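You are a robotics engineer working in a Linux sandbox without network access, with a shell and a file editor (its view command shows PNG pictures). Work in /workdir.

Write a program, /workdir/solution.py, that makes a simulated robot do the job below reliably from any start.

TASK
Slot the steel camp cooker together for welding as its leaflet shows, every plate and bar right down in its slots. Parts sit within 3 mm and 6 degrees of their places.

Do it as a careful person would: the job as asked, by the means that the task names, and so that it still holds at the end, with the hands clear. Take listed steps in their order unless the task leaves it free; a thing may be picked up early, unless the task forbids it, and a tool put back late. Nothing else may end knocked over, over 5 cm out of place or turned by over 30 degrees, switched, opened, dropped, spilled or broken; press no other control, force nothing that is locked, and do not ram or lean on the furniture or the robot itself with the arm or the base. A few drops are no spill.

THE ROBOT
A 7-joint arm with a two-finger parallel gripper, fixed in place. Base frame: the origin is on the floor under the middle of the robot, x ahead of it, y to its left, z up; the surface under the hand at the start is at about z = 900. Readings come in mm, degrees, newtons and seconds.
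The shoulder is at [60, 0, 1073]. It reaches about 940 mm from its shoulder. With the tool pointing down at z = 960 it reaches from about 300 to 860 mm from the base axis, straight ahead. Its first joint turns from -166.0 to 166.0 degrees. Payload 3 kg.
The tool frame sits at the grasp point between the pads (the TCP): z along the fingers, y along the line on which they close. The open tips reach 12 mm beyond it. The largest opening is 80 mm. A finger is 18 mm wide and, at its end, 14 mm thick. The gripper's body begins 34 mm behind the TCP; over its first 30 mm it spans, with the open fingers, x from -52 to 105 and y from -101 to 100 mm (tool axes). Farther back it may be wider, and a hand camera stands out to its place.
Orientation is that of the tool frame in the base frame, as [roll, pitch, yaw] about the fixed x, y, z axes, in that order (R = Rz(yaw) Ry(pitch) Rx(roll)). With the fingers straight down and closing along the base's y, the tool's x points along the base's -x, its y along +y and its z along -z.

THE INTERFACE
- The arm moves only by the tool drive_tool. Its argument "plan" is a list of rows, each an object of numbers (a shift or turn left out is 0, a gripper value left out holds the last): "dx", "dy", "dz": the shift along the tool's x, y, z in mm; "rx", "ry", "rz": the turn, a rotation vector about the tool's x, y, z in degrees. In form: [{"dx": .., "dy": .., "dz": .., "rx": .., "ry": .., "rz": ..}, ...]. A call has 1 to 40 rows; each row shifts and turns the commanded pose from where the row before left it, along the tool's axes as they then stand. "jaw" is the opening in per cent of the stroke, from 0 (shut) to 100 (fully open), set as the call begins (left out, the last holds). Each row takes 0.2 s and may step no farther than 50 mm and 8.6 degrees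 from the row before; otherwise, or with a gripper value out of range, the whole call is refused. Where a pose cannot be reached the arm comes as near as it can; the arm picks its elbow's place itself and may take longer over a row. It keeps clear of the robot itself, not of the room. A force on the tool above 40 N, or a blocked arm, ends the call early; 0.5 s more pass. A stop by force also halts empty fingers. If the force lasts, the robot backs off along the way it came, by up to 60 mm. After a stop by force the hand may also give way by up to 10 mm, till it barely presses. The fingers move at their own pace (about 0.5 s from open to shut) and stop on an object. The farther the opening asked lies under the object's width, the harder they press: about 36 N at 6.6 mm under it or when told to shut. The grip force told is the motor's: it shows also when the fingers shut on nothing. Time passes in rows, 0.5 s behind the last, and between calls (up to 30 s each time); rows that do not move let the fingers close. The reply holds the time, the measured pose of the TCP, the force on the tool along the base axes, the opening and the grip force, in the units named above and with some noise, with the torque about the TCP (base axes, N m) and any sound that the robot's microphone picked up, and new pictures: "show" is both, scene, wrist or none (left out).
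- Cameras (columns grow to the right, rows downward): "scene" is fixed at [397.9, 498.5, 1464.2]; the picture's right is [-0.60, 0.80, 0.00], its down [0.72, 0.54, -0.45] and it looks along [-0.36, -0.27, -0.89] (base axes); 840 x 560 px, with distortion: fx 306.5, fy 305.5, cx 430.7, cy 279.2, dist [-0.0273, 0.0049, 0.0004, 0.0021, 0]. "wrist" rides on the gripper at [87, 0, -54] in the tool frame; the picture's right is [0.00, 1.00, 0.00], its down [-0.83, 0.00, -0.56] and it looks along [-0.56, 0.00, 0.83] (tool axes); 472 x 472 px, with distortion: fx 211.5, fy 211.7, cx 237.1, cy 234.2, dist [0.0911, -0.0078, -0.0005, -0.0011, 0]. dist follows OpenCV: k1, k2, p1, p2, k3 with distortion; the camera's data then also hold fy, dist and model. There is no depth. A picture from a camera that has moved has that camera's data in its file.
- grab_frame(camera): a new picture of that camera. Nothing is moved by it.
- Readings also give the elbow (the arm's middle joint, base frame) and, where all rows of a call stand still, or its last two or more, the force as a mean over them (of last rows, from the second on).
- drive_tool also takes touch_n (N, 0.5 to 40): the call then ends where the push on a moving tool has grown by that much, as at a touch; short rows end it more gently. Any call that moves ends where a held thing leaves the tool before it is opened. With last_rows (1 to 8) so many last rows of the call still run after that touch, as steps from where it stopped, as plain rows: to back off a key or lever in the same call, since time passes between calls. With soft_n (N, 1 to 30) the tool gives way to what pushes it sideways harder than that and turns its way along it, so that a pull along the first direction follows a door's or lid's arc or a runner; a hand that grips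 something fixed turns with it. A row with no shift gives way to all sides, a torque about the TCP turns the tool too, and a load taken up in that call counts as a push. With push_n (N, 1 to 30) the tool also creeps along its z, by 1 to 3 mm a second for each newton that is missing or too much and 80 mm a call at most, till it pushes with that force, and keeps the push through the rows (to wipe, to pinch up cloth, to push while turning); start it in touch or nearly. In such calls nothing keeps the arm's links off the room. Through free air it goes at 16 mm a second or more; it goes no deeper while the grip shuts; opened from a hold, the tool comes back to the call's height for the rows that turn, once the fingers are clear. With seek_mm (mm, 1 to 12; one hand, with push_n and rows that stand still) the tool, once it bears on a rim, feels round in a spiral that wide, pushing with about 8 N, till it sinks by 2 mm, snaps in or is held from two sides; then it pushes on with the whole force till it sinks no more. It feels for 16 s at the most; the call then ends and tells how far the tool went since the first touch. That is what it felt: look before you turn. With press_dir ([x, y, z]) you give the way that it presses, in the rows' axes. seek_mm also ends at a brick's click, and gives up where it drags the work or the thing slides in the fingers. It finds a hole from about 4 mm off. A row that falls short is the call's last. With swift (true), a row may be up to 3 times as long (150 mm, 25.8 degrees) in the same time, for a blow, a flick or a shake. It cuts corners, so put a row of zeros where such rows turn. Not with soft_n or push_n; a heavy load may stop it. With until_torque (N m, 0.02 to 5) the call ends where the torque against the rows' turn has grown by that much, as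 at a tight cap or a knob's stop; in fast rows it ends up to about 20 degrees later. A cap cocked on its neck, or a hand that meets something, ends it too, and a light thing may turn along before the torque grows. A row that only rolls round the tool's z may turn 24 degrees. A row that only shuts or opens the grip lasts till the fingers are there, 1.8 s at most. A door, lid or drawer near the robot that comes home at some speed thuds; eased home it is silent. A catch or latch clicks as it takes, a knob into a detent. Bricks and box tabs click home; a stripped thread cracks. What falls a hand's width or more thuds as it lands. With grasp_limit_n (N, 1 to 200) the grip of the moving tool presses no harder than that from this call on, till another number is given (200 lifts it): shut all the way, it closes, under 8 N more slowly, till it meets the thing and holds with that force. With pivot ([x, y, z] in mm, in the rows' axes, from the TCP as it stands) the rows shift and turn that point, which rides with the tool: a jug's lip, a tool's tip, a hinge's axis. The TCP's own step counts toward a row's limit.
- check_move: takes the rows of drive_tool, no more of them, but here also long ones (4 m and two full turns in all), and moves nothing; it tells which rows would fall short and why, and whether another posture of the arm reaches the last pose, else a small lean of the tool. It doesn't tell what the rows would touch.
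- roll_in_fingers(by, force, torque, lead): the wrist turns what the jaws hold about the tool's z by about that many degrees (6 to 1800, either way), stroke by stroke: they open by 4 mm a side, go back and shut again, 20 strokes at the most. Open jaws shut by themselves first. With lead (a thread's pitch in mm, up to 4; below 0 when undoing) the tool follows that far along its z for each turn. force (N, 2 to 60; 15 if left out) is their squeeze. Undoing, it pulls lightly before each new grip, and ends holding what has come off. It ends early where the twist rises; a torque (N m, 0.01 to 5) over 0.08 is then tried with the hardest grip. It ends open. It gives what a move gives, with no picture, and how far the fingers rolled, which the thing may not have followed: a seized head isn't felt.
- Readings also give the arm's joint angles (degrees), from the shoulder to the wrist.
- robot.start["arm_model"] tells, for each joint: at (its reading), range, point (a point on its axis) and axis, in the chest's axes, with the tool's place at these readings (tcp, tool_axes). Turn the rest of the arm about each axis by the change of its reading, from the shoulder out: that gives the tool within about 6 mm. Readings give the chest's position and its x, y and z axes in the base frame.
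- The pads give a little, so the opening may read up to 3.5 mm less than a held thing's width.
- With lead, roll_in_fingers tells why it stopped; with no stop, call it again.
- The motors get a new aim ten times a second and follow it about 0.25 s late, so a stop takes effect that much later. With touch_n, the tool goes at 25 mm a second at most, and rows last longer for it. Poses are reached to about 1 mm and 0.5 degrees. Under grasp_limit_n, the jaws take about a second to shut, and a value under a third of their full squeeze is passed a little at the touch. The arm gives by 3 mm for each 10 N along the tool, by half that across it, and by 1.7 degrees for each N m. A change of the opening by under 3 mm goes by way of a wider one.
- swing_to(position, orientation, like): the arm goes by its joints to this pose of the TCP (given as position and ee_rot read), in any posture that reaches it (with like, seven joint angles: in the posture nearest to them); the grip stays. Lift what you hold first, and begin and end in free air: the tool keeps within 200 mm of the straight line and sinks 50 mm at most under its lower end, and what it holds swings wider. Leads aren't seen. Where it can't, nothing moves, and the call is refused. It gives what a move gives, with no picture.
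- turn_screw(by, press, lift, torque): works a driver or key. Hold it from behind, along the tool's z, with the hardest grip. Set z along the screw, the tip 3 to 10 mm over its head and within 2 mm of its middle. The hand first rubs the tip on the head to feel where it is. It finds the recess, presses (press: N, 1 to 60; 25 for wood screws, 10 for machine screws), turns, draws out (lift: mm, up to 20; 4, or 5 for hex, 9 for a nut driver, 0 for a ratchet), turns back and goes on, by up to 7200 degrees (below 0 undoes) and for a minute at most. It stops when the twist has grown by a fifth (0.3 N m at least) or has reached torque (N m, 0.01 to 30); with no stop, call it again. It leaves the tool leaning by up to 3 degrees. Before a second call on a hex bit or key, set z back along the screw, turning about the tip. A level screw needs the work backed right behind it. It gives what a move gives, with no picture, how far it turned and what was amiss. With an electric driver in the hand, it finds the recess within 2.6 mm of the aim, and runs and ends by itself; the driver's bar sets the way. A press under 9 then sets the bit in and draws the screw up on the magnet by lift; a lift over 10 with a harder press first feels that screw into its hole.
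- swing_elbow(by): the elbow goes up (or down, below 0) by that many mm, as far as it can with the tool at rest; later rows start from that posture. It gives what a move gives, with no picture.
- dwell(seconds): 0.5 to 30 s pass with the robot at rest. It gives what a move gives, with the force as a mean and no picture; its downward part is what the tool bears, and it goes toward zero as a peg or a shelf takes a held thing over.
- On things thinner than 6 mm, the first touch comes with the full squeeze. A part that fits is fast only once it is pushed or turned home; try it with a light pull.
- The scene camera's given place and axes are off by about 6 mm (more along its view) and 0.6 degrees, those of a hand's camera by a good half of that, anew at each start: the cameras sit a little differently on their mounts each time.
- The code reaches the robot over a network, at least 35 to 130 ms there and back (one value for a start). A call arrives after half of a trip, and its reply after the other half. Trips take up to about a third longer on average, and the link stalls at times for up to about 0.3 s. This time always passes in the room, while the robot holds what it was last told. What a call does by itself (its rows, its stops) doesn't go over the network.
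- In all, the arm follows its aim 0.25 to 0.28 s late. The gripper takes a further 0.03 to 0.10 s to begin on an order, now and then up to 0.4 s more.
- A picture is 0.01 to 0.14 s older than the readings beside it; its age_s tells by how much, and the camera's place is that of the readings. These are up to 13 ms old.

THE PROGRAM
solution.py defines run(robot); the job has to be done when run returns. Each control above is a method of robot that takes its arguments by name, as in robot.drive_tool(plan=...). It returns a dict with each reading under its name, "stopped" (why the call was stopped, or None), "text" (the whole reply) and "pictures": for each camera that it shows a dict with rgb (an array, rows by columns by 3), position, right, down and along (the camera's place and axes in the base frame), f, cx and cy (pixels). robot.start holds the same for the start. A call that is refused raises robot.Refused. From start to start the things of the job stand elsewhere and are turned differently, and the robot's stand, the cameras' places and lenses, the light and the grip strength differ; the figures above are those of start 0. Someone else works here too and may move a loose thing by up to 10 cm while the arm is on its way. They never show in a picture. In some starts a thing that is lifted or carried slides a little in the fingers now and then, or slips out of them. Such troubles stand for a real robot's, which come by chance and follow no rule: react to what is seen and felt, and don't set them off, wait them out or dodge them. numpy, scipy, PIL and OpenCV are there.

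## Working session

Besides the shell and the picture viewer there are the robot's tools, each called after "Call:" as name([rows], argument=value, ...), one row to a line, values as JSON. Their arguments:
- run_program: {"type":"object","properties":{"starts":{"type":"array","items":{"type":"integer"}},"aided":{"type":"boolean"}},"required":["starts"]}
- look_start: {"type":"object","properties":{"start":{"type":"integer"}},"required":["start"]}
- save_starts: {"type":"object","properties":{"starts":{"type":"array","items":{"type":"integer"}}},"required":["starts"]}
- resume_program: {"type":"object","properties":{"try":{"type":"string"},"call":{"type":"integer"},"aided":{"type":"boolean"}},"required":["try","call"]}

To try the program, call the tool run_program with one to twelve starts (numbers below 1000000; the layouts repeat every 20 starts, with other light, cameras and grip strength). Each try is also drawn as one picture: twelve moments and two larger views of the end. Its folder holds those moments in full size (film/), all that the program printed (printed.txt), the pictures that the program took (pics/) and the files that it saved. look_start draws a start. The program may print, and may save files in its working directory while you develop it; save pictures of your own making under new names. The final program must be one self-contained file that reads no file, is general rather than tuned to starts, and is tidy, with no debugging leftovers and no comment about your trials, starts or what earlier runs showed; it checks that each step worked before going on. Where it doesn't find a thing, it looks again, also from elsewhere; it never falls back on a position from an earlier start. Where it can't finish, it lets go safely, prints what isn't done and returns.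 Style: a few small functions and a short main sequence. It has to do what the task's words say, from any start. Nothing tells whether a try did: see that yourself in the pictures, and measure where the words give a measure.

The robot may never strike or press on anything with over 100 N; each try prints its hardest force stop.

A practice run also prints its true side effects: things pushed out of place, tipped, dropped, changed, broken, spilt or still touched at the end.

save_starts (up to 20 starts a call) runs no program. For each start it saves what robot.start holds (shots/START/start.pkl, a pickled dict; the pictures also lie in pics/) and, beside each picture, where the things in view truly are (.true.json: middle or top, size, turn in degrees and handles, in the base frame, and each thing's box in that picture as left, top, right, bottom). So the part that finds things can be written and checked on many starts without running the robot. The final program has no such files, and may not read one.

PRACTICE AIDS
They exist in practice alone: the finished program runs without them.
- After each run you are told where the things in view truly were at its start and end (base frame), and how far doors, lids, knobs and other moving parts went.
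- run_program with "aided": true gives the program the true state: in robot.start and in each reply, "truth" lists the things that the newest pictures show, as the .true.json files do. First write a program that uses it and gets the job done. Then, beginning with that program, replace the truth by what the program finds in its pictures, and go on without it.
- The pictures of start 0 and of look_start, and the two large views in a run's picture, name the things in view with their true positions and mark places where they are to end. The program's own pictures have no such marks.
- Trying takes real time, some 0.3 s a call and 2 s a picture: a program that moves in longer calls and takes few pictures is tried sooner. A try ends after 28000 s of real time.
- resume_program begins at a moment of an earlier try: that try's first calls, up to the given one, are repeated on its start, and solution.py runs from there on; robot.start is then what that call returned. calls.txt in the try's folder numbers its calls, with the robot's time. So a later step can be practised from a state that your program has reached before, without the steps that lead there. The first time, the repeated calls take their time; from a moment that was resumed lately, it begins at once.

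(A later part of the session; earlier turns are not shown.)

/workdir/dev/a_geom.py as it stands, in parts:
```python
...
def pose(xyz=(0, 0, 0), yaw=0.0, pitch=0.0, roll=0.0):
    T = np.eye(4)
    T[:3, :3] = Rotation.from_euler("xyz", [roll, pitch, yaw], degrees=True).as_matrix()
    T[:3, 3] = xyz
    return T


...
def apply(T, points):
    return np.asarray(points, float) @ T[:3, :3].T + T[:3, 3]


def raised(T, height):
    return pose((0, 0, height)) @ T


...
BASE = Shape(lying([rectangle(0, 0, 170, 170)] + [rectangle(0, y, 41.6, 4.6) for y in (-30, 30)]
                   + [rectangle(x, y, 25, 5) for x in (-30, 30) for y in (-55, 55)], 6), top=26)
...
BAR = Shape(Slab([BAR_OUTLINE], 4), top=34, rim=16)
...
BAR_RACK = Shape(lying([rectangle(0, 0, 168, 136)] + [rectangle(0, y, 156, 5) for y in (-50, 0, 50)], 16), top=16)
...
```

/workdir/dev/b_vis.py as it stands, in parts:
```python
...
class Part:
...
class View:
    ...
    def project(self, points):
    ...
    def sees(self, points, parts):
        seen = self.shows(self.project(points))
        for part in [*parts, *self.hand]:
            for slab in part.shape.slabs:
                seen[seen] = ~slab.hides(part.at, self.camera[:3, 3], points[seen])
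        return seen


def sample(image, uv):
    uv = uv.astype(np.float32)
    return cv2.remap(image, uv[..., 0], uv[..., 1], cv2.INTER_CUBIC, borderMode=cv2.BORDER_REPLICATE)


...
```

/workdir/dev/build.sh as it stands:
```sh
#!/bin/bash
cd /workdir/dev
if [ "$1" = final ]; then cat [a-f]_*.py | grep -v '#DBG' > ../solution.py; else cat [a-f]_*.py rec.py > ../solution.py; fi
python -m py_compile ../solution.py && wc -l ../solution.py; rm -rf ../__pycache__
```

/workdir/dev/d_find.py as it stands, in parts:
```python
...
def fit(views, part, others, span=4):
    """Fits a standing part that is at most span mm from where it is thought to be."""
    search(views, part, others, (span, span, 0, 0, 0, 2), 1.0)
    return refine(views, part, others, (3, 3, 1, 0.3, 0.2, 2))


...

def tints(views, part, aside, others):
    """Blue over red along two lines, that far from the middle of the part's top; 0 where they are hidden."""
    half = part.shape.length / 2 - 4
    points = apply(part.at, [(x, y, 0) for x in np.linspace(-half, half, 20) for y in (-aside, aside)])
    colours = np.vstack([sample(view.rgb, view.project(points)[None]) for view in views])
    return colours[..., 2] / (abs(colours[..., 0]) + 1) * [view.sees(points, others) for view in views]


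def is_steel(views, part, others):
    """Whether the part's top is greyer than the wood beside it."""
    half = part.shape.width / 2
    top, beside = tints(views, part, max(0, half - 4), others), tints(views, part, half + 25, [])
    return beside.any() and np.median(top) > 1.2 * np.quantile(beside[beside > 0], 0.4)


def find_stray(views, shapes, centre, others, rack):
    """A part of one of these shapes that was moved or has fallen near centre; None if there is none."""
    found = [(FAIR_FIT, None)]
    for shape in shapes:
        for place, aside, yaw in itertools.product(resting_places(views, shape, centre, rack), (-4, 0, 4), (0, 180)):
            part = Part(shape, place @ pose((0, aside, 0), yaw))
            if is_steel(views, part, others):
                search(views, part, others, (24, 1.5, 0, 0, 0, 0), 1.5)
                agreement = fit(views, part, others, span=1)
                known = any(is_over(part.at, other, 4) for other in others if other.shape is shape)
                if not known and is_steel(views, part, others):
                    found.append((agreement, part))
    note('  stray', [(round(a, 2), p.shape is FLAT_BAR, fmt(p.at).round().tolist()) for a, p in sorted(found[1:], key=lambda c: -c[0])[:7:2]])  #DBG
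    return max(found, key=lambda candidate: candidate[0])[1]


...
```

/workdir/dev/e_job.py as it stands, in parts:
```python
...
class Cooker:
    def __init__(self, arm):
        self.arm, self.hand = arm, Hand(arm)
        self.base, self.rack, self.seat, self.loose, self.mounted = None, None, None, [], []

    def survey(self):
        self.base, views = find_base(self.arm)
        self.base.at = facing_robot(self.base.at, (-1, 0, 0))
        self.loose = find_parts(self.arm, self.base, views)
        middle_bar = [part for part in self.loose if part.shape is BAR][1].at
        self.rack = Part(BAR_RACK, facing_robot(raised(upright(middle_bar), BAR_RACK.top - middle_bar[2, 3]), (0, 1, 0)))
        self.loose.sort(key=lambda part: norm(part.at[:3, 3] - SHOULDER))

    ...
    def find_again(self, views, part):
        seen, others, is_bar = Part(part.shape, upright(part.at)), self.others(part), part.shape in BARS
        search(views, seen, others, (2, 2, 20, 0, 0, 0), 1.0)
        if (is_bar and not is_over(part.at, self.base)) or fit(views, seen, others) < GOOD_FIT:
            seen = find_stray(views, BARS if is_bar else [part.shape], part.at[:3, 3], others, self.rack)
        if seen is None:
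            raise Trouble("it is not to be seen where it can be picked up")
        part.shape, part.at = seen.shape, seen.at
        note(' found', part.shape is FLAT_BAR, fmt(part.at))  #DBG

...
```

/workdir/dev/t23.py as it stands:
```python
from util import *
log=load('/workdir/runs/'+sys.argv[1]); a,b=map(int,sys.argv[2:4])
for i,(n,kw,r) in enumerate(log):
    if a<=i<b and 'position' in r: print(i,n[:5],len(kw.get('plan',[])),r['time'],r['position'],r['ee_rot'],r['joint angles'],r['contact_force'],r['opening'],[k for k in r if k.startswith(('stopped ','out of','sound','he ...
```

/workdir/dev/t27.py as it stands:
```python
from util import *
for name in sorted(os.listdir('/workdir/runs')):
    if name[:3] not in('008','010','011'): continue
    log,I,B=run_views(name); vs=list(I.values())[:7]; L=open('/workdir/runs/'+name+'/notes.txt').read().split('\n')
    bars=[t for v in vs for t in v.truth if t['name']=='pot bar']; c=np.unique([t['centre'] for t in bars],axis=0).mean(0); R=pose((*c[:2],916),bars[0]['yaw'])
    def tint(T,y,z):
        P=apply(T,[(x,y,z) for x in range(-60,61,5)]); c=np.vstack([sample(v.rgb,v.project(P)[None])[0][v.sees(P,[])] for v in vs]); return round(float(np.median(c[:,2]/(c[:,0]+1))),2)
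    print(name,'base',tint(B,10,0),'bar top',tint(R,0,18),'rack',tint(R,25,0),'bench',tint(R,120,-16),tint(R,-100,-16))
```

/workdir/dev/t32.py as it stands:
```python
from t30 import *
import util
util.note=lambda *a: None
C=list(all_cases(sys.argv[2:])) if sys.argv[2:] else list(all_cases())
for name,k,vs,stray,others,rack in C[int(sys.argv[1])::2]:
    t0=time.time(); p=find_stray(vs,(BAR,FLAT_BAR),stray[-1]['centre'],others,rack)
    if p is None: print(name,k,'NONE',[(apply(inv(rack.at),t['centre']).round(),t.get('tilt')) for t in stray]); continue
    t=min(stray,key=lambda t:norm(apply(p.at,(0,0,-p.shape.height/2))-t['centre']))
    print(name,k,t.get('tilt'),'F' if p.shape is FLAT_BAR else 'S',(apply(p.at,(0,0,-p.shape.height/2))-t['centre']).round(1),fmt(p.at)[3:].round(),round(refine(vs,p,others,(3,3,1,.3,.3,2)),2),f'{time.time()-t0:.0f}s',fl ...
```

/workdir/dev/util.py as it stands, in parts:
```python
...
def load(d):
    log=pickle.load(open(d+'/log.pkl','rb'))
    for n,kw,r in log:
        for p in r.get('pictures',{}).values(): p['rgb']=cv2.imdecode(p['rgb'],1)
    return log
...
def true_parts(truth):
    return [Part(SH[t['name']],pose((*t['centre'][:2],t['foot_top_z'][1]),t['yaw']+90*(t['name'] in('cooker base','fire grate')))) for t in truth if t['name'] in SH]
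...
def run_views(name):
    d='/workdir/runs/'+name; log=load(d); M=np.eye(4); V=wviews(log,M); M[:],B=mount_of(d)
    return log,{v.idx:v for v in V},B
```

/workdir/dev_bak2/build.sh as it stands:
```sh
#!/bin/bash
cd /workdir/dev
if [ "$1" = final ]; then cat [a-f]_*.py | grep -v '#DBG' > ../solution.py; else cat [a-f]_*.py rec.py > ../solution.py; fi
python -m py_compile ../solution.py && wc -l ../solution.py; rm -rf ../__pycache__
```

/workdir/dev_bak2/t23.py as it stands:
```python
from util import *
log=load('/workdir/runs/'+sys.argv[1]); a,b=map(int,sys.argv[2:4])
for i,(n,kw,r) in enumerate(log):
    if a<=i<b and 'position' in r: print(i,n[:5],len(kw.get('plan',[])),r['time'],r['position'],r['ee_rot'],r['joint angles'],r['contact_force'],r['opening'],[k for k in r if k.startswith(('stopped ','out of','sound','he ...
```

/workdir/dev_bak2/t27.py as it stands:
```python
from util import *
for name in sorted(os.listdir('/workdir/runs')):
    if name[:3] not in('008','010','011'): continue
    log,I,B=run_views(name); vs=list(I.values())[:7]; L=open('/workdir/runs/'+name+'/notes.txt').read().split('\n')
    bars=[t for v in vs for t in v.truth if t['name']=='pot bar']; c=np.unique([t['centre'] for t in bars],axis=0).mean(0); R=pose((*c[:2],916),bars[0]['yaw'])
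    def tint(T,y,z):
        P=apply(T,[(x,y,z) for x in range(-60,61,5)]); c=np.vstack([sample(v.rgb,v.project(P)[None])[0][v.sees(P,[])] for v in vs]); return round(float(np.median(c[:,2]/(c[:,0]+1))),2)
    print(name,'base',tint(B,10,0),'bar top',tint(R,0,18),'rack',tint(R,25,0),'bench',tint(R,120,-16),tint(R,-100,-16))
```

```bash
cd /workdir/runs; sed -n '/^first pot/,$p' 015_start24/notes.txt | sed 's/stopped in row//; s/the force on the tool//' | cut -c1-200 | head -110
```

```text
first pot bar call 211 t 417.0
 plan 0.20532573022943457 [  0.    0.    0.5 180.    0.  180. ]
 pick fit [567.33 227.79 934.85  -0.01  -0.03 134.78] 0.91
 pick fit [567.26 227.98 934.71  -0.01  -0.03 134.89] 0.99
 pick fit [567.09 227.9  934.83  -0.    -0.05 134.89] 0.93
 closed [-0.78  0.35  0.23 -0.    0.15 -0.21] [-0.04 -0.01  0.02 -0.02 -0.03 -0.03] 3.6
  STOP  8:  changed by as much as  [574.5 236.2 946.9 180.   -0.1 -44.9] [ 0.8  -0.5   1.   -0.08 -0.08  0.01]
 let go [575.05 235.65 946.63  -0.    -0.05 135.1 ] [ 0.8  -0.5   1.   -0.08 -0.08  0.01]
 closed [ 0.29  0.92 -0.87  0.    0.15 -0.  ] [0.11 0.04 0.12 0.   0.02 0.02] 4.1
DROP 10
TROUBLE dropped 233
 TRUE 251 [([564.0, 225.0, 918.0], array([ 0., 54.,  2.]), 90)]
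  stray [(np.float64(0.76), True, [564.0, 225.0, 919.0, -0.0, 0.0, -47.0]), (np.float64(0.74), True, [564.0, 225.0, 919.0, 0.0, 0.0, -47.0]), (np.float64(0.66), True, [564.0, 225.0, 919.0, -0.0, -0.0,
 found True [563.57 224.88 919.42  -0.     0.   -46.82]
TROUBLE it has fallen over and is left till the standing bars are out of the way 251
 plan 0.2018986227205296 [  0.    0.    0.5 180.    0.  180. ]
 pick fit [602.47 263.06 934.92  -0.01  -0.03 134.77] 0.88
 pick fit [602.49 263.36 934.84  -0.02  -0.03 134.96] 0.95
 pick fit [602.49 263.36 934.8   -0.03  -0.04 134.97] 0.88
 closed [ 0.33  0.32 -0.2  -0.03 -0.16 -0.13] [ 0.1   0.07  0.09 -0.03 -0.03  0.03] 3.9
  STOP  7:  changed by as much as  [594.3 253.4 947.6 179.9   0.2 -44.9] [ 1.3  -1.1   0.9  -0.14 -0.07 -0.04]
 let go [594.07 253.63 946.9    0.1   -0.04 135.1 ] [ 1.3  -1.1   0.9  -0.14 -0.07 -0.04]
 closed [-0.01 -1.09 -0.    0.1  -0.06  0.  ] [ 0.28 -0.01 -0.19 -0.1  -0.02  0.  ] 3.8
 in hand [ 0.09 -0.42 -0.49  0.01 -0.03 -0.03] 1.0 true (array([-0.14, -0.13, -0.3 ]), 0) 3.8 275
 base moved [0.3  0.45 0.   0.   0.   0.07] 0.9
  at 3 [ 0.11 -0.01 26.17 -0.4  -0.17  0.41] [ 0.    0.25 -1.14  0.01  0.04  0.  ]
  STOP  26:  changed by as much as [ 524.   421.1 1024.9 -179.6    0.1 -129.4] [ 0.    0.7  -0.2   0.02  0.   -0.08]
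  down [ 0.72 -0.78 -0.23 -0.4  -0.07  0.21] [0.   0.45 0.94]
  press [ 0.8  -0.69 -0.23 -0.3  -0.07  0.21] [-3.5   1.09  8.18]
 let go [ 523.88  421.1  1039.41   -0.3    -0.06   50.6 ] [-1.69  1.95  4.94 -0.09  0.09 -0.05]
 placed [ 0.3  -1.07 -0.2   0.09 -0.31  0.09] 0.91
second pot bar call 285 t 566.0
 plan 0.20437422654348597 [  0.    0.    0.5 180.    0.  180. ]
 pick fit [638.03 298.58 934.51  -0.01  -0.1  134.68] 0.91
 pick fit [637.96 298.76 934.48  -0.02  -0.11 134.98] 0.96
 pick fit [637.96 298.91 934.53  -0.    -0.12 134.85] 0.87
 closed [ 1.38  0.89 -1.08  0.2   0.02 -0.05] [-0.02  0.02  0.08  0.    0.    0.05] 3.5
  STOP  7:  changed by as much as  [ 630.9  289.1  948.2 -179.8    0.   -45.1] [ 0.1  -0.6  -0.3   0.01 -0.03  0.03]
 let go [629.93 290.08 946.62  -0.2   -0.02 134.9 ] [ 0.1  -0.6  -0.3   0.01 -0.03  0.03]
 closed [-0.53 -1.14  0.52  0.    0.02  0.  ] [ 0.2  -0.06  0.03 -0.01  0.04 -0.05] 4.0
DROP 25
TROUBLE dropped 307
 TRUE 325 [([564.0, 225.0, 918.0], array([ 0., 54.,  2.]), 90), ([691.0, 359.0, 902.0], array([   6., -131.,  -14.]), 90)]
  stray [(np.float64(0.62), True, [691.0, 360.0, 905.0, 0.0, 0.0, -42.0]), (np.float64(0.61), True, [691.0, 360.0, 905.0, 0.0, 0.0, -42.0]), (np.float64(0.54), True, [691.0, 360.0, 905.0, -0.0, 0.0, 1
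 found True [690.76 359.59 905.12   0.01   0.   -42.29]
 plan 0.26223547473252284 [  0.   0.   9. 180.   0.   0.]
 pick fit [690.16 359.51 905.04   0.01   0.   -42.38] 0.87
 pick fit [690.6  359.53 904.67   0.02   0.   -42.43] 0.84
  STOP  5:  changed by as much as  [ 691.   358.6  944.8 -179.6   -0.3  -42.6] [-0.7  -0.6   0.7   0.11 -0.12  0.03]
TROUBLE the hand met something 333
 TRUE 351 [([564.0, 225.0, 918.0], array([ 0., 54.,  2.]), 90), ([691.0, 359.0, 902.0], array([   6., -131.,  -14.]), 90)]
  stray [(np.float64(0.67), True, [564.0, 226.0, 921.0, 0.0, -0.0, -47.0]), (np.float64(0.65), True, [564.0, 226.0, 921.0, 0.0, -0.0, -47.0]), (np.float64(0.58), True, [564.0, 226.0, 921.0, -0.0, 0.0,
 found True [564.1  225.58 921.06   0.01  -0.01 -46.73]
 plan 0.2645078416515425 [  0.   0.   9. 180.   0.   0.]
 pick fit [563.35 225.17 920.99   0.01  -0.   -46.9 ] 0.83
 pick fit [563.76 225.43 920.79   0.    -0.   -47.04] 0.83
 pick fit [563.69 225.41 920.68   0.     0.01 -47.  ] 0.78
  STOP  11:  changed by as much as [563.9 225.4 928.3 179.9   0.  -46.9] [-0.1  -0.3   0.6   0.04 -0.01 -0.02]
 closed [-0.05  0.21  0.18 -0.2   0.01 -0.1 ] [-0.05 -0.21  0.14 -0.01 -0.01  0.03] 29.4
  STOP  37:  changed by as much as [524.9 186.2 913.3 179.9   0.  -45. ] [-0.3  -0.4   1.3  -0.05 -0.08  0.  ]
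 let go [524.93 186.15 904.48  -0.1    0.01 -45.  ] [-0.3  -0.4   1.3  -0.05 -0.08  0.  ]
  STOP  15:  changed by as much as [493.2 155.1 912.3 179.9   0.  -45. ] [-0.5   0.6  -0.4   0.02 -0.01  0.03]
  STOP  5:  changed by as much as  [523.7 184.7 912.4 180.    0.2 -45.2] [-0.8  -0.5  -0.3   0.    0.04  0.02]
 pushed [  0.21  42.59  12.4    0.16 179.8   -0.  ]
 plan 0.21223637063347667 [  0.    0.    0.5 180.    0.  180. ]
 pick fit [552.85 213.61 930.06  -0.    -0.   134.88] 1.0
 pick fit [552.88 213.77 930.04  -0.02  -0.01 134.85] 0.95
 pick fit [553.15 213.76 929.98  -0.05  -0.01 134.88] 0.96
 closed [-0.34  0.43  0.38 -0.05 -0.19 -0.42] [-0.22 -0.1   0.53  0.15  0.12  0.01] 3.6
  STOP  8:  changed by as much as  [574.8 237.2 946.2 180.    0.2 -45.2] [ 0.7  -0.1   0.    0.01  0.02 -0.02]
 let go [575.04 236.95 946.08   0.    -0.01 134.8 ] [ 0.7  -0.1   0.    0.01  0.02 -0.02]
 closed [-0.34  0.99  0.18 -0.3   0.11  0.  ] [ 0.14  0.04  0.47  0.08  0.07 -0.02] 3.9
 in hand [-0.04 -0.41  0.16  0.    0.04 -0.03] 0.97 true (array([-0.4 ,  0.43, -0.08]), 0) 3.9 408
 base moved [ 0.06  0.48  0.   -0.    0.    0.09] 0.6
  at 2 [ 0.07  0.07 23.81 -0.1   0.03  0.21] [-0.3   0.03 -1.16  0.02  0.01 -0.01]
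  STOP  22:  changed by as much as [ 500.3  441.  1024.1 -179.9   -0.1 -129.5] [-0.1  -0.4   0.5   0.04 -0.06  0.01]
  down [ 0.44  0.25 -0.19 -0.1   0.03  0.11] [ 0.2  -0.43  1.66]
  press [ 1.11  0.26 -0.19 -0.1  -0.07  0.11] [-0.26 -0.7   8.06]
 let go [ 499.92  440.7  1039.45   -0.1    -0.07   50.5 ] [ 0.83 -0.91  3.66  0.16 -0.12 -0.04]
 placed [ 0.14 -0.06 -0.43 -0.02 -0.07  0.05] 0.92
third pot bar call 417 t 854.6
 TRUE 435 [([691.0, 359.0, 902.0], array([   6., -131.,  -14.]), 90)]
  stray [(np.float64(0.68), True, [691.0, 359.0, 904.0, -0.0, -0.0, -42.0]), (np.float64(0.66), True, [691.0, 359.0, 904.0, -0.0, -0.0, -42.0]), (np.float64(0.59), True, [691.0, 359.0, 903.0, 0.0, 0.0
 found True [690.73 359.26 903.51  -0.    -0.01 -42.5 ]
 plan 0.26185426023405833 [  0.   0.   9. 180.   0.   0.]
 pick fit [690.14 359.45 903.64   0.     0.01 -42.35] 0.95
 pick fit [690.24 359.82 904.23   0.01   0.04 -42.37] 0.86
  STOP  5:  changed by as much as  [ 690.6  359.5  945.  -179.9    0.1  -42.4] [-0.5  -0.7   0.7   0.11 -0.11 -0.05]
TROUBLE the hand met something 443
 TRUE 461 [([691.0, 359.0, 902.0], array([   6., -131.,  -14.]), 90)]
  stray [(np.float64(0.72), True, [691.0, 359.0, 904.0, -0.0, 0.0, -43.0]), (np.float64(0.68), True, [691.0, 359.0, 904.0, -0.0, 0.0, -43.0]), (np.float64(0.6), True, [691.0, 359.0, 903.0, 0.0, 0.0, 1
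 found True [690.81 359.31 904.13  -0.01   0.   -42.54]
 plan 28.347289479371007 [ 12.   0.   9. 180.   0. 180.]
 pick fit [690.5  358.66 904.12  -0.01  -0.   -42.33] 0.93
 pick fit [690.5  358.82 904.32  -0.01  -0.03 -42.41] 0.89
  STOP  5:  changed by as much as  [701.5 348.8 944.2 179.5   0.1 137.4] [-0.5   0.3   0.4   0.01  0.02  0.03]
TROUBLE the hand met something 469
 TRUE 487 [([691.0, 359.0, 902.0], array([   6., -131.,  -14.]), 90)]
  stray [(np.float64(0.69), True, [691.0, 359.0, 904.0, -0.0, 0.0, -43.0]), (np.float64(0.64), True, [691.0, 359.0, 904.0, -0.0, -0.0, -42.0]), (np.float64(0.59), True, [691.0, 359.0, 903.0, 0.0, -0.0
 found True [690.92 359.07 903.62  -0.     0.01 -42.53]
 plan 38.67416509634647 [ 24.   0.   9. 180.   0.   0.]
 pick fit [690.03 359.68 903.77  -0.     0.02 -42.37] 0.87
 pick fit [690.42 359.71 904.25   0.01   0.05 -42.34] 0.9
  STOP  4:  changed by as much as  [ 708.   344.4  945.  -179.9    0.1  -42.6] [0.7  0.   0.   0.   0.   0.01]
TROUBLE the hand met something 495
 TRUE 513 [([691.0, 359.0, 902.0], array([   6., -131.,  -14.]), 90)]
  stray [(np.float64(0.68), True, [691.0, 359.0, 904.0, -0.0, -0.0, -42.0]), (np.float64(0.64), True, [691.0, 360.0, 904.0, -0.0, -0.0, -42.0]), (np.float64(0.58), True, [691.0, 359.0, 903.0, 0.0, -0.
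 found True [691.01 359.27 903.83  -0.    -0.01 -42.48]
 plan 102.7439715237984 [ 12.   0.   9. 180.   0. 180.]
 pick fit [690.65 359.04 903.87   0.    -0.01 -42.31] 0.93
```

```bash
cd /workdir/dev; python t23.py 015_start13 296 303 | cut -c1-200; python t23.py 015_start13 364 371| cut -c1-200; python - <<'EOF'
from util import *
log=load('/workdir/runs/015_start13')
for i in (300,368): print(log[i][2]['text'][:500]); print()
EOF
sed -i "s/not in('008','010','011')/not in('006','008','010','011','015')/" t27.py; python t27.py 2>&1 | tail -30
```

```text
296 drive 4 574.8 [600.2, -289.8, 946.5] [-179.8, 0.1, -90.0] [-31.2, 19.1, 3.1, 112.2, -1.2, 48.6, -117.5] [-0.4, -0.2, 0.2] 9.1 [] []
297 drive 10 577.4 [599.4, -290.4, 930.7] [179.9, -0.4, -90.0] [-30.9, 20.5, 2.9, 112.7, -1.9, 46.7, -117.0] [-0.3, 0.5, 0.1] 9.1 [] []
298 drive 4 579.0 [599.4, -290.4, 930.6] [179.9, -0.4, -89.9] [-30.9, 20.5, 2.9, 112.7, -1.9, 46.7, -117.0] [0.1, -0.7, -0.4] 3.9 [] []
299 drive 7 581.1 [599.5, -290.3, 960.3] [179.9, -0.4, -90.0] [-31.0, 17.9, 3.0, 111.7, -1.6, 50.3, -117.1] [0.0, -1.2, -1.8] 3.8 [] []
300 drive 8 583.5 [600.4, -289.1, 1102.7] [179.9, -0.4, -90.0] [-30.8, 10.1, 2.9, 100.9, -0.9, 69.0, -117.6] [0.5, 0.1, 1.7] 0.0 ['stopped in row 8'] []
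301 drive 8 585.7 [600.3, -289.0, 1133.5] [179.9, -0.4, -90.0] [-30.7, 9.4, 2.9, 97.3, -0.9, 73.2, -117.7] [0.6, 0.0, -0.6] 0.0 [] []
302 drive 4 587.5 [600.3, -289.0, 1133.5] [179.9, -0.4, -90.0] [-30.7, 9.4, 2.9, 97.3, -0.9, 73.2, -117.7] [-0.7, 0.3, 0.7] 60.2 [] []
364 drive 13 706.5 [650.6, -289.7, 945.3] [-180.0, 0.0, -90.1] [-25.3, 26.4, -0.9, 100.9, 0.5, 52.6, -116.3] [0.4, 0.3, 0.2] 3.8 ['stopped in row 8'] []
365 drive 4 708.1 [650.6, -289.6, 945.3] [-180.0, 0.0, -90.1] [-25.3, 26.4, -0.9, 100.9, 0.5, 52.6, -116.3] [0.1, 0.7, 0.1] 9.8 [] []
366 drive 10 710.7 [650.1, -290.7, 932.2] [-180.0, 0.0, -90.1] [-25.4, 27.4, -0.9, 101.4, 0.5, 51.2, -116.4] [0.3, -0.7, -0.3] 9.8 [] []
367 drive 4 712.1 [650.1, -290.8, 932.1] [-180.0, -0.1, -90.1] [-25.4, 27.4, -0.9, 101.4, 0.5, 51.1, -116.4] [-0.1, 0.3, 3.9] 3.9 [] []
368 drive 7 714.8 [650.2, -291.3, 960.8] [-180.0, 0.0, -90.1] [-25.5, 25.3, -0.9, 100.2, 0.4, 54.5, -116.4] [-0.2, 0.1, -0.1] 0.1 ['stopped in row 7'] []
369 drive 8 717.0 [650.3, -290.1, 991.4] [-180.0, 0.0, -90.1] [-25.5, 23.1, -0.8, 98.8, 0.4, 58.1, -116.3] [0.5, 0.9, 0.7] 0.1 [] []
370 drive 4 718.8 [650.3, -290.1, 991.3] [-180.0, 0.0, -90.1] [-25.5, 23.1, -0.8, 98.8, 0.4, 58.1, -116.3] [0.5, -0.1, -0.2] 60.0 [] []
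time: 583.5
position: [600.4, -289.1, 1102.7]
ee_rot: [179.9, -0.4, -90.0]
contact_force: [0.5, 0.1, 1.7]
torque: [0.0, -0.02, 0.02]
opening: 0.0
finger_force: 23.5
joint angles: [-30.8, 10.1, 2.9, 100.9, -0.9, 69.0, -117.6]
elbow: [178.2, -65.0, 1365.9]
joints allow a turn about the tool's z of: [240.0, -90.0]
chest position: [-0.3, 0.1, 1073.1]
chest axes: [[1.0, 0.0, 0.0002], [0.0, 1.0, -0.0001], [-0.0002, 0.0001, 1.0]]
stopped in row 8: the held thing left the tool; the commanded pose is now

time: 714.8
position: [650.2, -291.3, 960.8]
ee_rot: [-180.0, 0.0, -90.1]
contact_force: [-0.2, 0.1, -0.1]
mean force: [0.14, -0.35, 0.06]
torque: [0.02, 0.0, -0.02]
opening: 0.1
finger_force: 21.6
joint angles: [-25.5, 25.3, -0.9, 100.2, 0.4, 54.5, -116.4]
elbow: [247.0, -93.7, 1323.2]
joints allow a turn about the tool's z of: [260.0, -100.0]
chest position: [-0.1, -0.0, 1073.1]
chest axes: [[1.0, 0.0, 0.0], [0.0, 1.0, 0.0], [0.0, 0.0, 1.0]]
stopped in row 7: the held thing left the tool; the 

Traceback (most recent call last):
  File "/workdir/dev/t27.py", line 4, in <module>
    log,I,B=run_views(name); vs=list(I.values())[:7]; L=open('/workdir/runs/'+name+'/notes.txt').read().split('\n')
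            ~~~~~~~~~^^^^^^
  File "/workdir/dev/util.py", line 47, in run_views
    d='/workdir/runs/'+name; log=load(d); M=np.eye(4); V=wviews(log,M); M[:],B=mount_of(d)
                                                                               ~~~~~~~~^^^
  File "/workdir/dev/util.py", line 43, in mount_of
    l=[x for x in open(d+'/notes.txt') if x.startswith('base [')][-1]
                  ~~~~^^^^^^^^^^^^^^^^
FileNotFoundError: [Errno 2] No such file or directory: '/workdir/runs/006_start0/notes.txt'
```

```bash
cd /workdir/dev; cat > t27.py <<'EOF'
from util import *
for name in sorted(os.listdir('/workdir/runs')):
    if name[:3] not in sys.argv[1:]: continue
    log,I,B=run_views(name); vs=list(I.values())[:7]
    bars=[t for v in vs for t in v.truth if t['name']=='pot bar']; c=np.unique([t['centre'] for t in bars],axis=0).mean(0); R=Part(BAR_RACK,pose((*c[:2],916),bars[0]['yaw']))
    def m(vs,p,a): t=tints(vs,p,a,[]); return np.median(t[t>0])
    bar=Part(BAR,raised(R.at,18)); fit(vs,bar,[]); w=m(vs,R,25)
    g=true_parts([t for v in vs for t in v.truth if t['name']=='fire grate'])[0]
    print(name,'rack %.2f bar %.2f grate %.2f base %.2f bench %.2f %.2f'%(w,m(vs,bar,0)/w,m(vs,g,27.5)/w,m(vs,Part(BASE,B),10)/w,m(vs,Part(BAR,R.at@pose((0,120,-16))),0)/w,m(vs,Part(BAR,R.at@pose((0,-110,-16))),0)/w))
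EOF
python t27.py 008 010 011 015
```

```text
008_start0 rack 0.66 bar 1.56 grate 1.70 base 1.69 bench 1.07 1.12
008_start1 rack 0.60 bar 1.54 grate 1.72 base 1.76 bench 1.09 1.14
008_start11 rack 0.67 bar 1.51 grate 1.74 base 1.75 bench 1.07 1.12
008_start15 rack 0.60 bar 1.56 grate 1.68 base 1.66 bench 1.08 1.12
008_start6 rack 0.64 bar 1.53 grate 1.60 base 1.66 bench 1.08 1.11
008_start8 rack 0.68 bar 1.48 grate 1.64 base 1.66 bench 1.07 1.11
010_start1 rack 0.60 bar 1.52 grate 1.73 base 1.76 bench 1.09 1.14
010_start15 rack 0.60 bar 1.55 grate 1.70 base 1.66 bench 1.08 1.12
011_start11 rack 0.67 bar 1.52 grate 1.74 base 1.76 bench 1.07 1.12
011_start13 rack 0.58 bar 1.48 grate 1.58 base 1.70 bench 1.08 1.13
011_start16 rack 0.70 bar 1.43 grate 1.65 base 1.69 bench 1.08 1.13
011_start17 rack 0.63 bar 1.47 grate 1.63 base 1.73 bench 1.08 1.13
011_start2 rack 0.75 bar 1.52 grate 1.67 base 1.70 bench 1.07 1.12
011_start21 rack 0.69 bar 1.50 grate 1.70 base 1.75 bench 1.09 1.12
015_start13 rack 0.58 bar 1.49 grate 1.59 base 1.70 bench 1.08 1.13
015_start24 rack 0.64 bar 1.54 grate 1.70 base 1.67 bench 1.09 1.14
```

```bash
cd /workdir/dev; python - <<'EOF'
s=open('d_find.py').read()
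a=s.index('def tints'); b=s.index('def find_stray')
s=s[:a]+'''def tint(views, part, others=()):
    """Blue over red along the part's top, half as much again for steel as for wood; 0 if it is mostly hidden."""
    half, aside = part.shape.length / 2 - 4, max(0, part.shape.width / 2 - 4)
    points = apply(part.at, [(x, y, 0) for x in np.linspace(-half, half, 20) for y in (-aside, aside)])
    colours = np.vstack([sample(view.rgb, view.project(points)[None]) for view in views])
    seen = np.array([view.sees(points, others) for view in views])
    return np.median(colours[seen, 2] / (abs(colours[seen, 0]) + 1)) if seen.mean() > 0.4 else 0


'''+s[b:]
s=s.replace("def find_stray(views, shapes, centre, others, rack):","def find_stray(views, shapes, centre, others, rack, wood):")
s=s.replace('''has fallen near centre; None if there is none."""''','''has fallen near centre, or None. Wood is the rack's tint."""''')
s=s.replace("if is_steel(views, part, others):","if tint(views, part, others) > 1.25 * wood:").replace("if not known and is_steel(views, part, others):","if not known and tint(views, part, others) > 1.3 * wood:")
open('d_find.py','w').write(s)
s=open('e_job.py').read()
s=s.replace("others, self.rack)","others, self.rack, self.wood)")
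s=s.replace("""        self.base, self.rack, self.seat, self.loose, self.mounted = None, None, None, [], []
""","""        self.loose, self.mounted = [], []
        self.base = self.rack = self.wood = self.seat = None
""")
s=s.replace("""        self.loose.sort(""","""        self.wood = tint(views, self.rack)
        self.loose.sort(""")
open('e_job.py','w').write(s)
s=open('t32.py').read().replace("others,rack)\n","others,rack,tint(list(run_views(name)[1].values())[:7],rack))\n")
open('t32.py','w').write(s)
EOF
export OMP_NUM_THREADS=1; N="014_start13 015_start13 015_start24 012_start0"; python t32.py 0 $N > /tmp/a.txt & python t32.py 1 $N > /tmp/b.txt; wait; cat /tmp/a.txt /tmp/b.txt | sort | awk '{print}' | cut -c5-100; ./build.sh
```

```text
start1 290 90 F [-0.8 -0.5  0.5] [ -0.  -0. -52.] 0.7 7s
start16 281 90 F [ 0.4  0.1 -1.6] [  0.   0. -46.] 0.88 10s
start16 313 90 F [ 0.4  0.3 -1.9] [  0.   0. -46.] 0.91 12s
start0 105 90 F [ 0.1  0.1 -0.2] [  0.   0. -46.] 0.93 9s
start0 181 90 F [-0.2  0.2 -0.5] [  0.   0. -37.] 0.93 15s
start0 257 90 F [-0.1  0.   0.5] [  0.  -0. -45.] 0.88 16s
start13 248 0 S [ 0.3  0.2 -1.5] [-0. -0. 90.] 0.88 9s
start13 284 0 S [-0.4  0.1 -1.3] [-0. -0. 91.] 0.87 9s
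start13 360 0 S [-0.1 -0.4 -1.3] [  0.  -0. -90.] 0.85 8s
start13 399 0 S [-0.2 -0.6 -1. ] [-0.  0. 90.] 0.91 8s
start13 426 0 S [ 0.2 -0.3 -0.9] [  0.   0. -90.] 0.87 8s
start13 475 0 S [-0.1 -0.  -1.1] [  0.  -0. -90.] 0.81 6s
start13 500 90 F [-0.9  0.2 -1. ] [ 0. -0. 92.] 0.7 8s
start13 525 90 F [-0.6  0.4 -0.9] [ 0. -0. 92.] 0.67 8s
start13 550 90 F [0.8 0.3 0.6] [-0. -0. 91.] 0.55 7s
start13 575 90 F [0.8 0.2 0.9] [-0. -0. 90.] 0.62 7s
start13 600 90 F [0.6 0.5 0.7] [-0. -0. 90.] 0.65 7s
start13 625 90 F [0.7 0.4 0.9] [-0. -0. 90.] 0.59 7s
start13 650 90 F [-0.5  0.4 -1.6] [ 0. -0. 92.] 0.76 10s
start13 281 90 F [-1.  -0.3 -0.1] [-0.  0. 99.] 0.68 10s
start13 318 0 S [-0.3 -0.2 -1.5] [  0.   0. -90.] 0.82 8s
start13 386 0 S [-0.5  0.3 -2. ] [ -0.   0. -91.] 0.8 7s
start13 423 90 F [-0.6 -0.4 -0.3] [   0.   -0. -100.] 0.78 9s
start13 448 90 F [-0.3  0.8  0.1] [   0.   -0. -104.] 0.71 8s
start13 497 90 F [-1.2 -0.3 -0.5] [-0.  0. 99.] 0.68 9s
start13 528 90 F [ 0.4 -0.2 -0.6] [  0.  -0. -88.] 0.87 9s
start13 553 NONE [(array([ -9., 167., -14.]), 90), (array([  0., 137., -14.]), 90)]
start13 571 NONE [(array([ -9., 167., -14.]), 90), (array([  0., 137., -14.]), 90)]
start24 250 90 F [-0.4 -0.2 -0.6] [ -0.   0. -47.] 0.73 13s
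start24 324 90 F [-0.9 -0.2 -0.5] [  0.   0. -47.] 0.73 10s
start24 350 90 F [0.1 0.6 1.1] [  0.  -0. -47.] 0.67 11s
start24 434 90 F [-0.2  0.3 -0.4] [ -0.  -0. -42.] 0.67 7s
start24 460 90 F [-0.   0.2  0.1] [ -0.   0. -43.] 0.7 7s
start24 486 90 F [0.1 0.1 0. ] [ -0.  -0. -42.] 0.64 7s
start24 512 90 F [-0.1  0.2 -0.4] [ -0.  -0. -43.] 0.67 7s
start24 538 90 F [ 0.1  0.1 -0.4] [ -0.  -0. -42.] 0.67 8s
start24 564 90 F [ 0.  -0.  -0.4] [ -0.  -0. -43.] 0.66 8s
start24 590 90 F [ 0.2  0.1 -0.7] [ -0.  -0. -42.] 0.64 7s
start24 616 90 F [0.1 0.2 0.1] [ -0.   0. -43.] 0.67 8s
1070 ../solution.py
```

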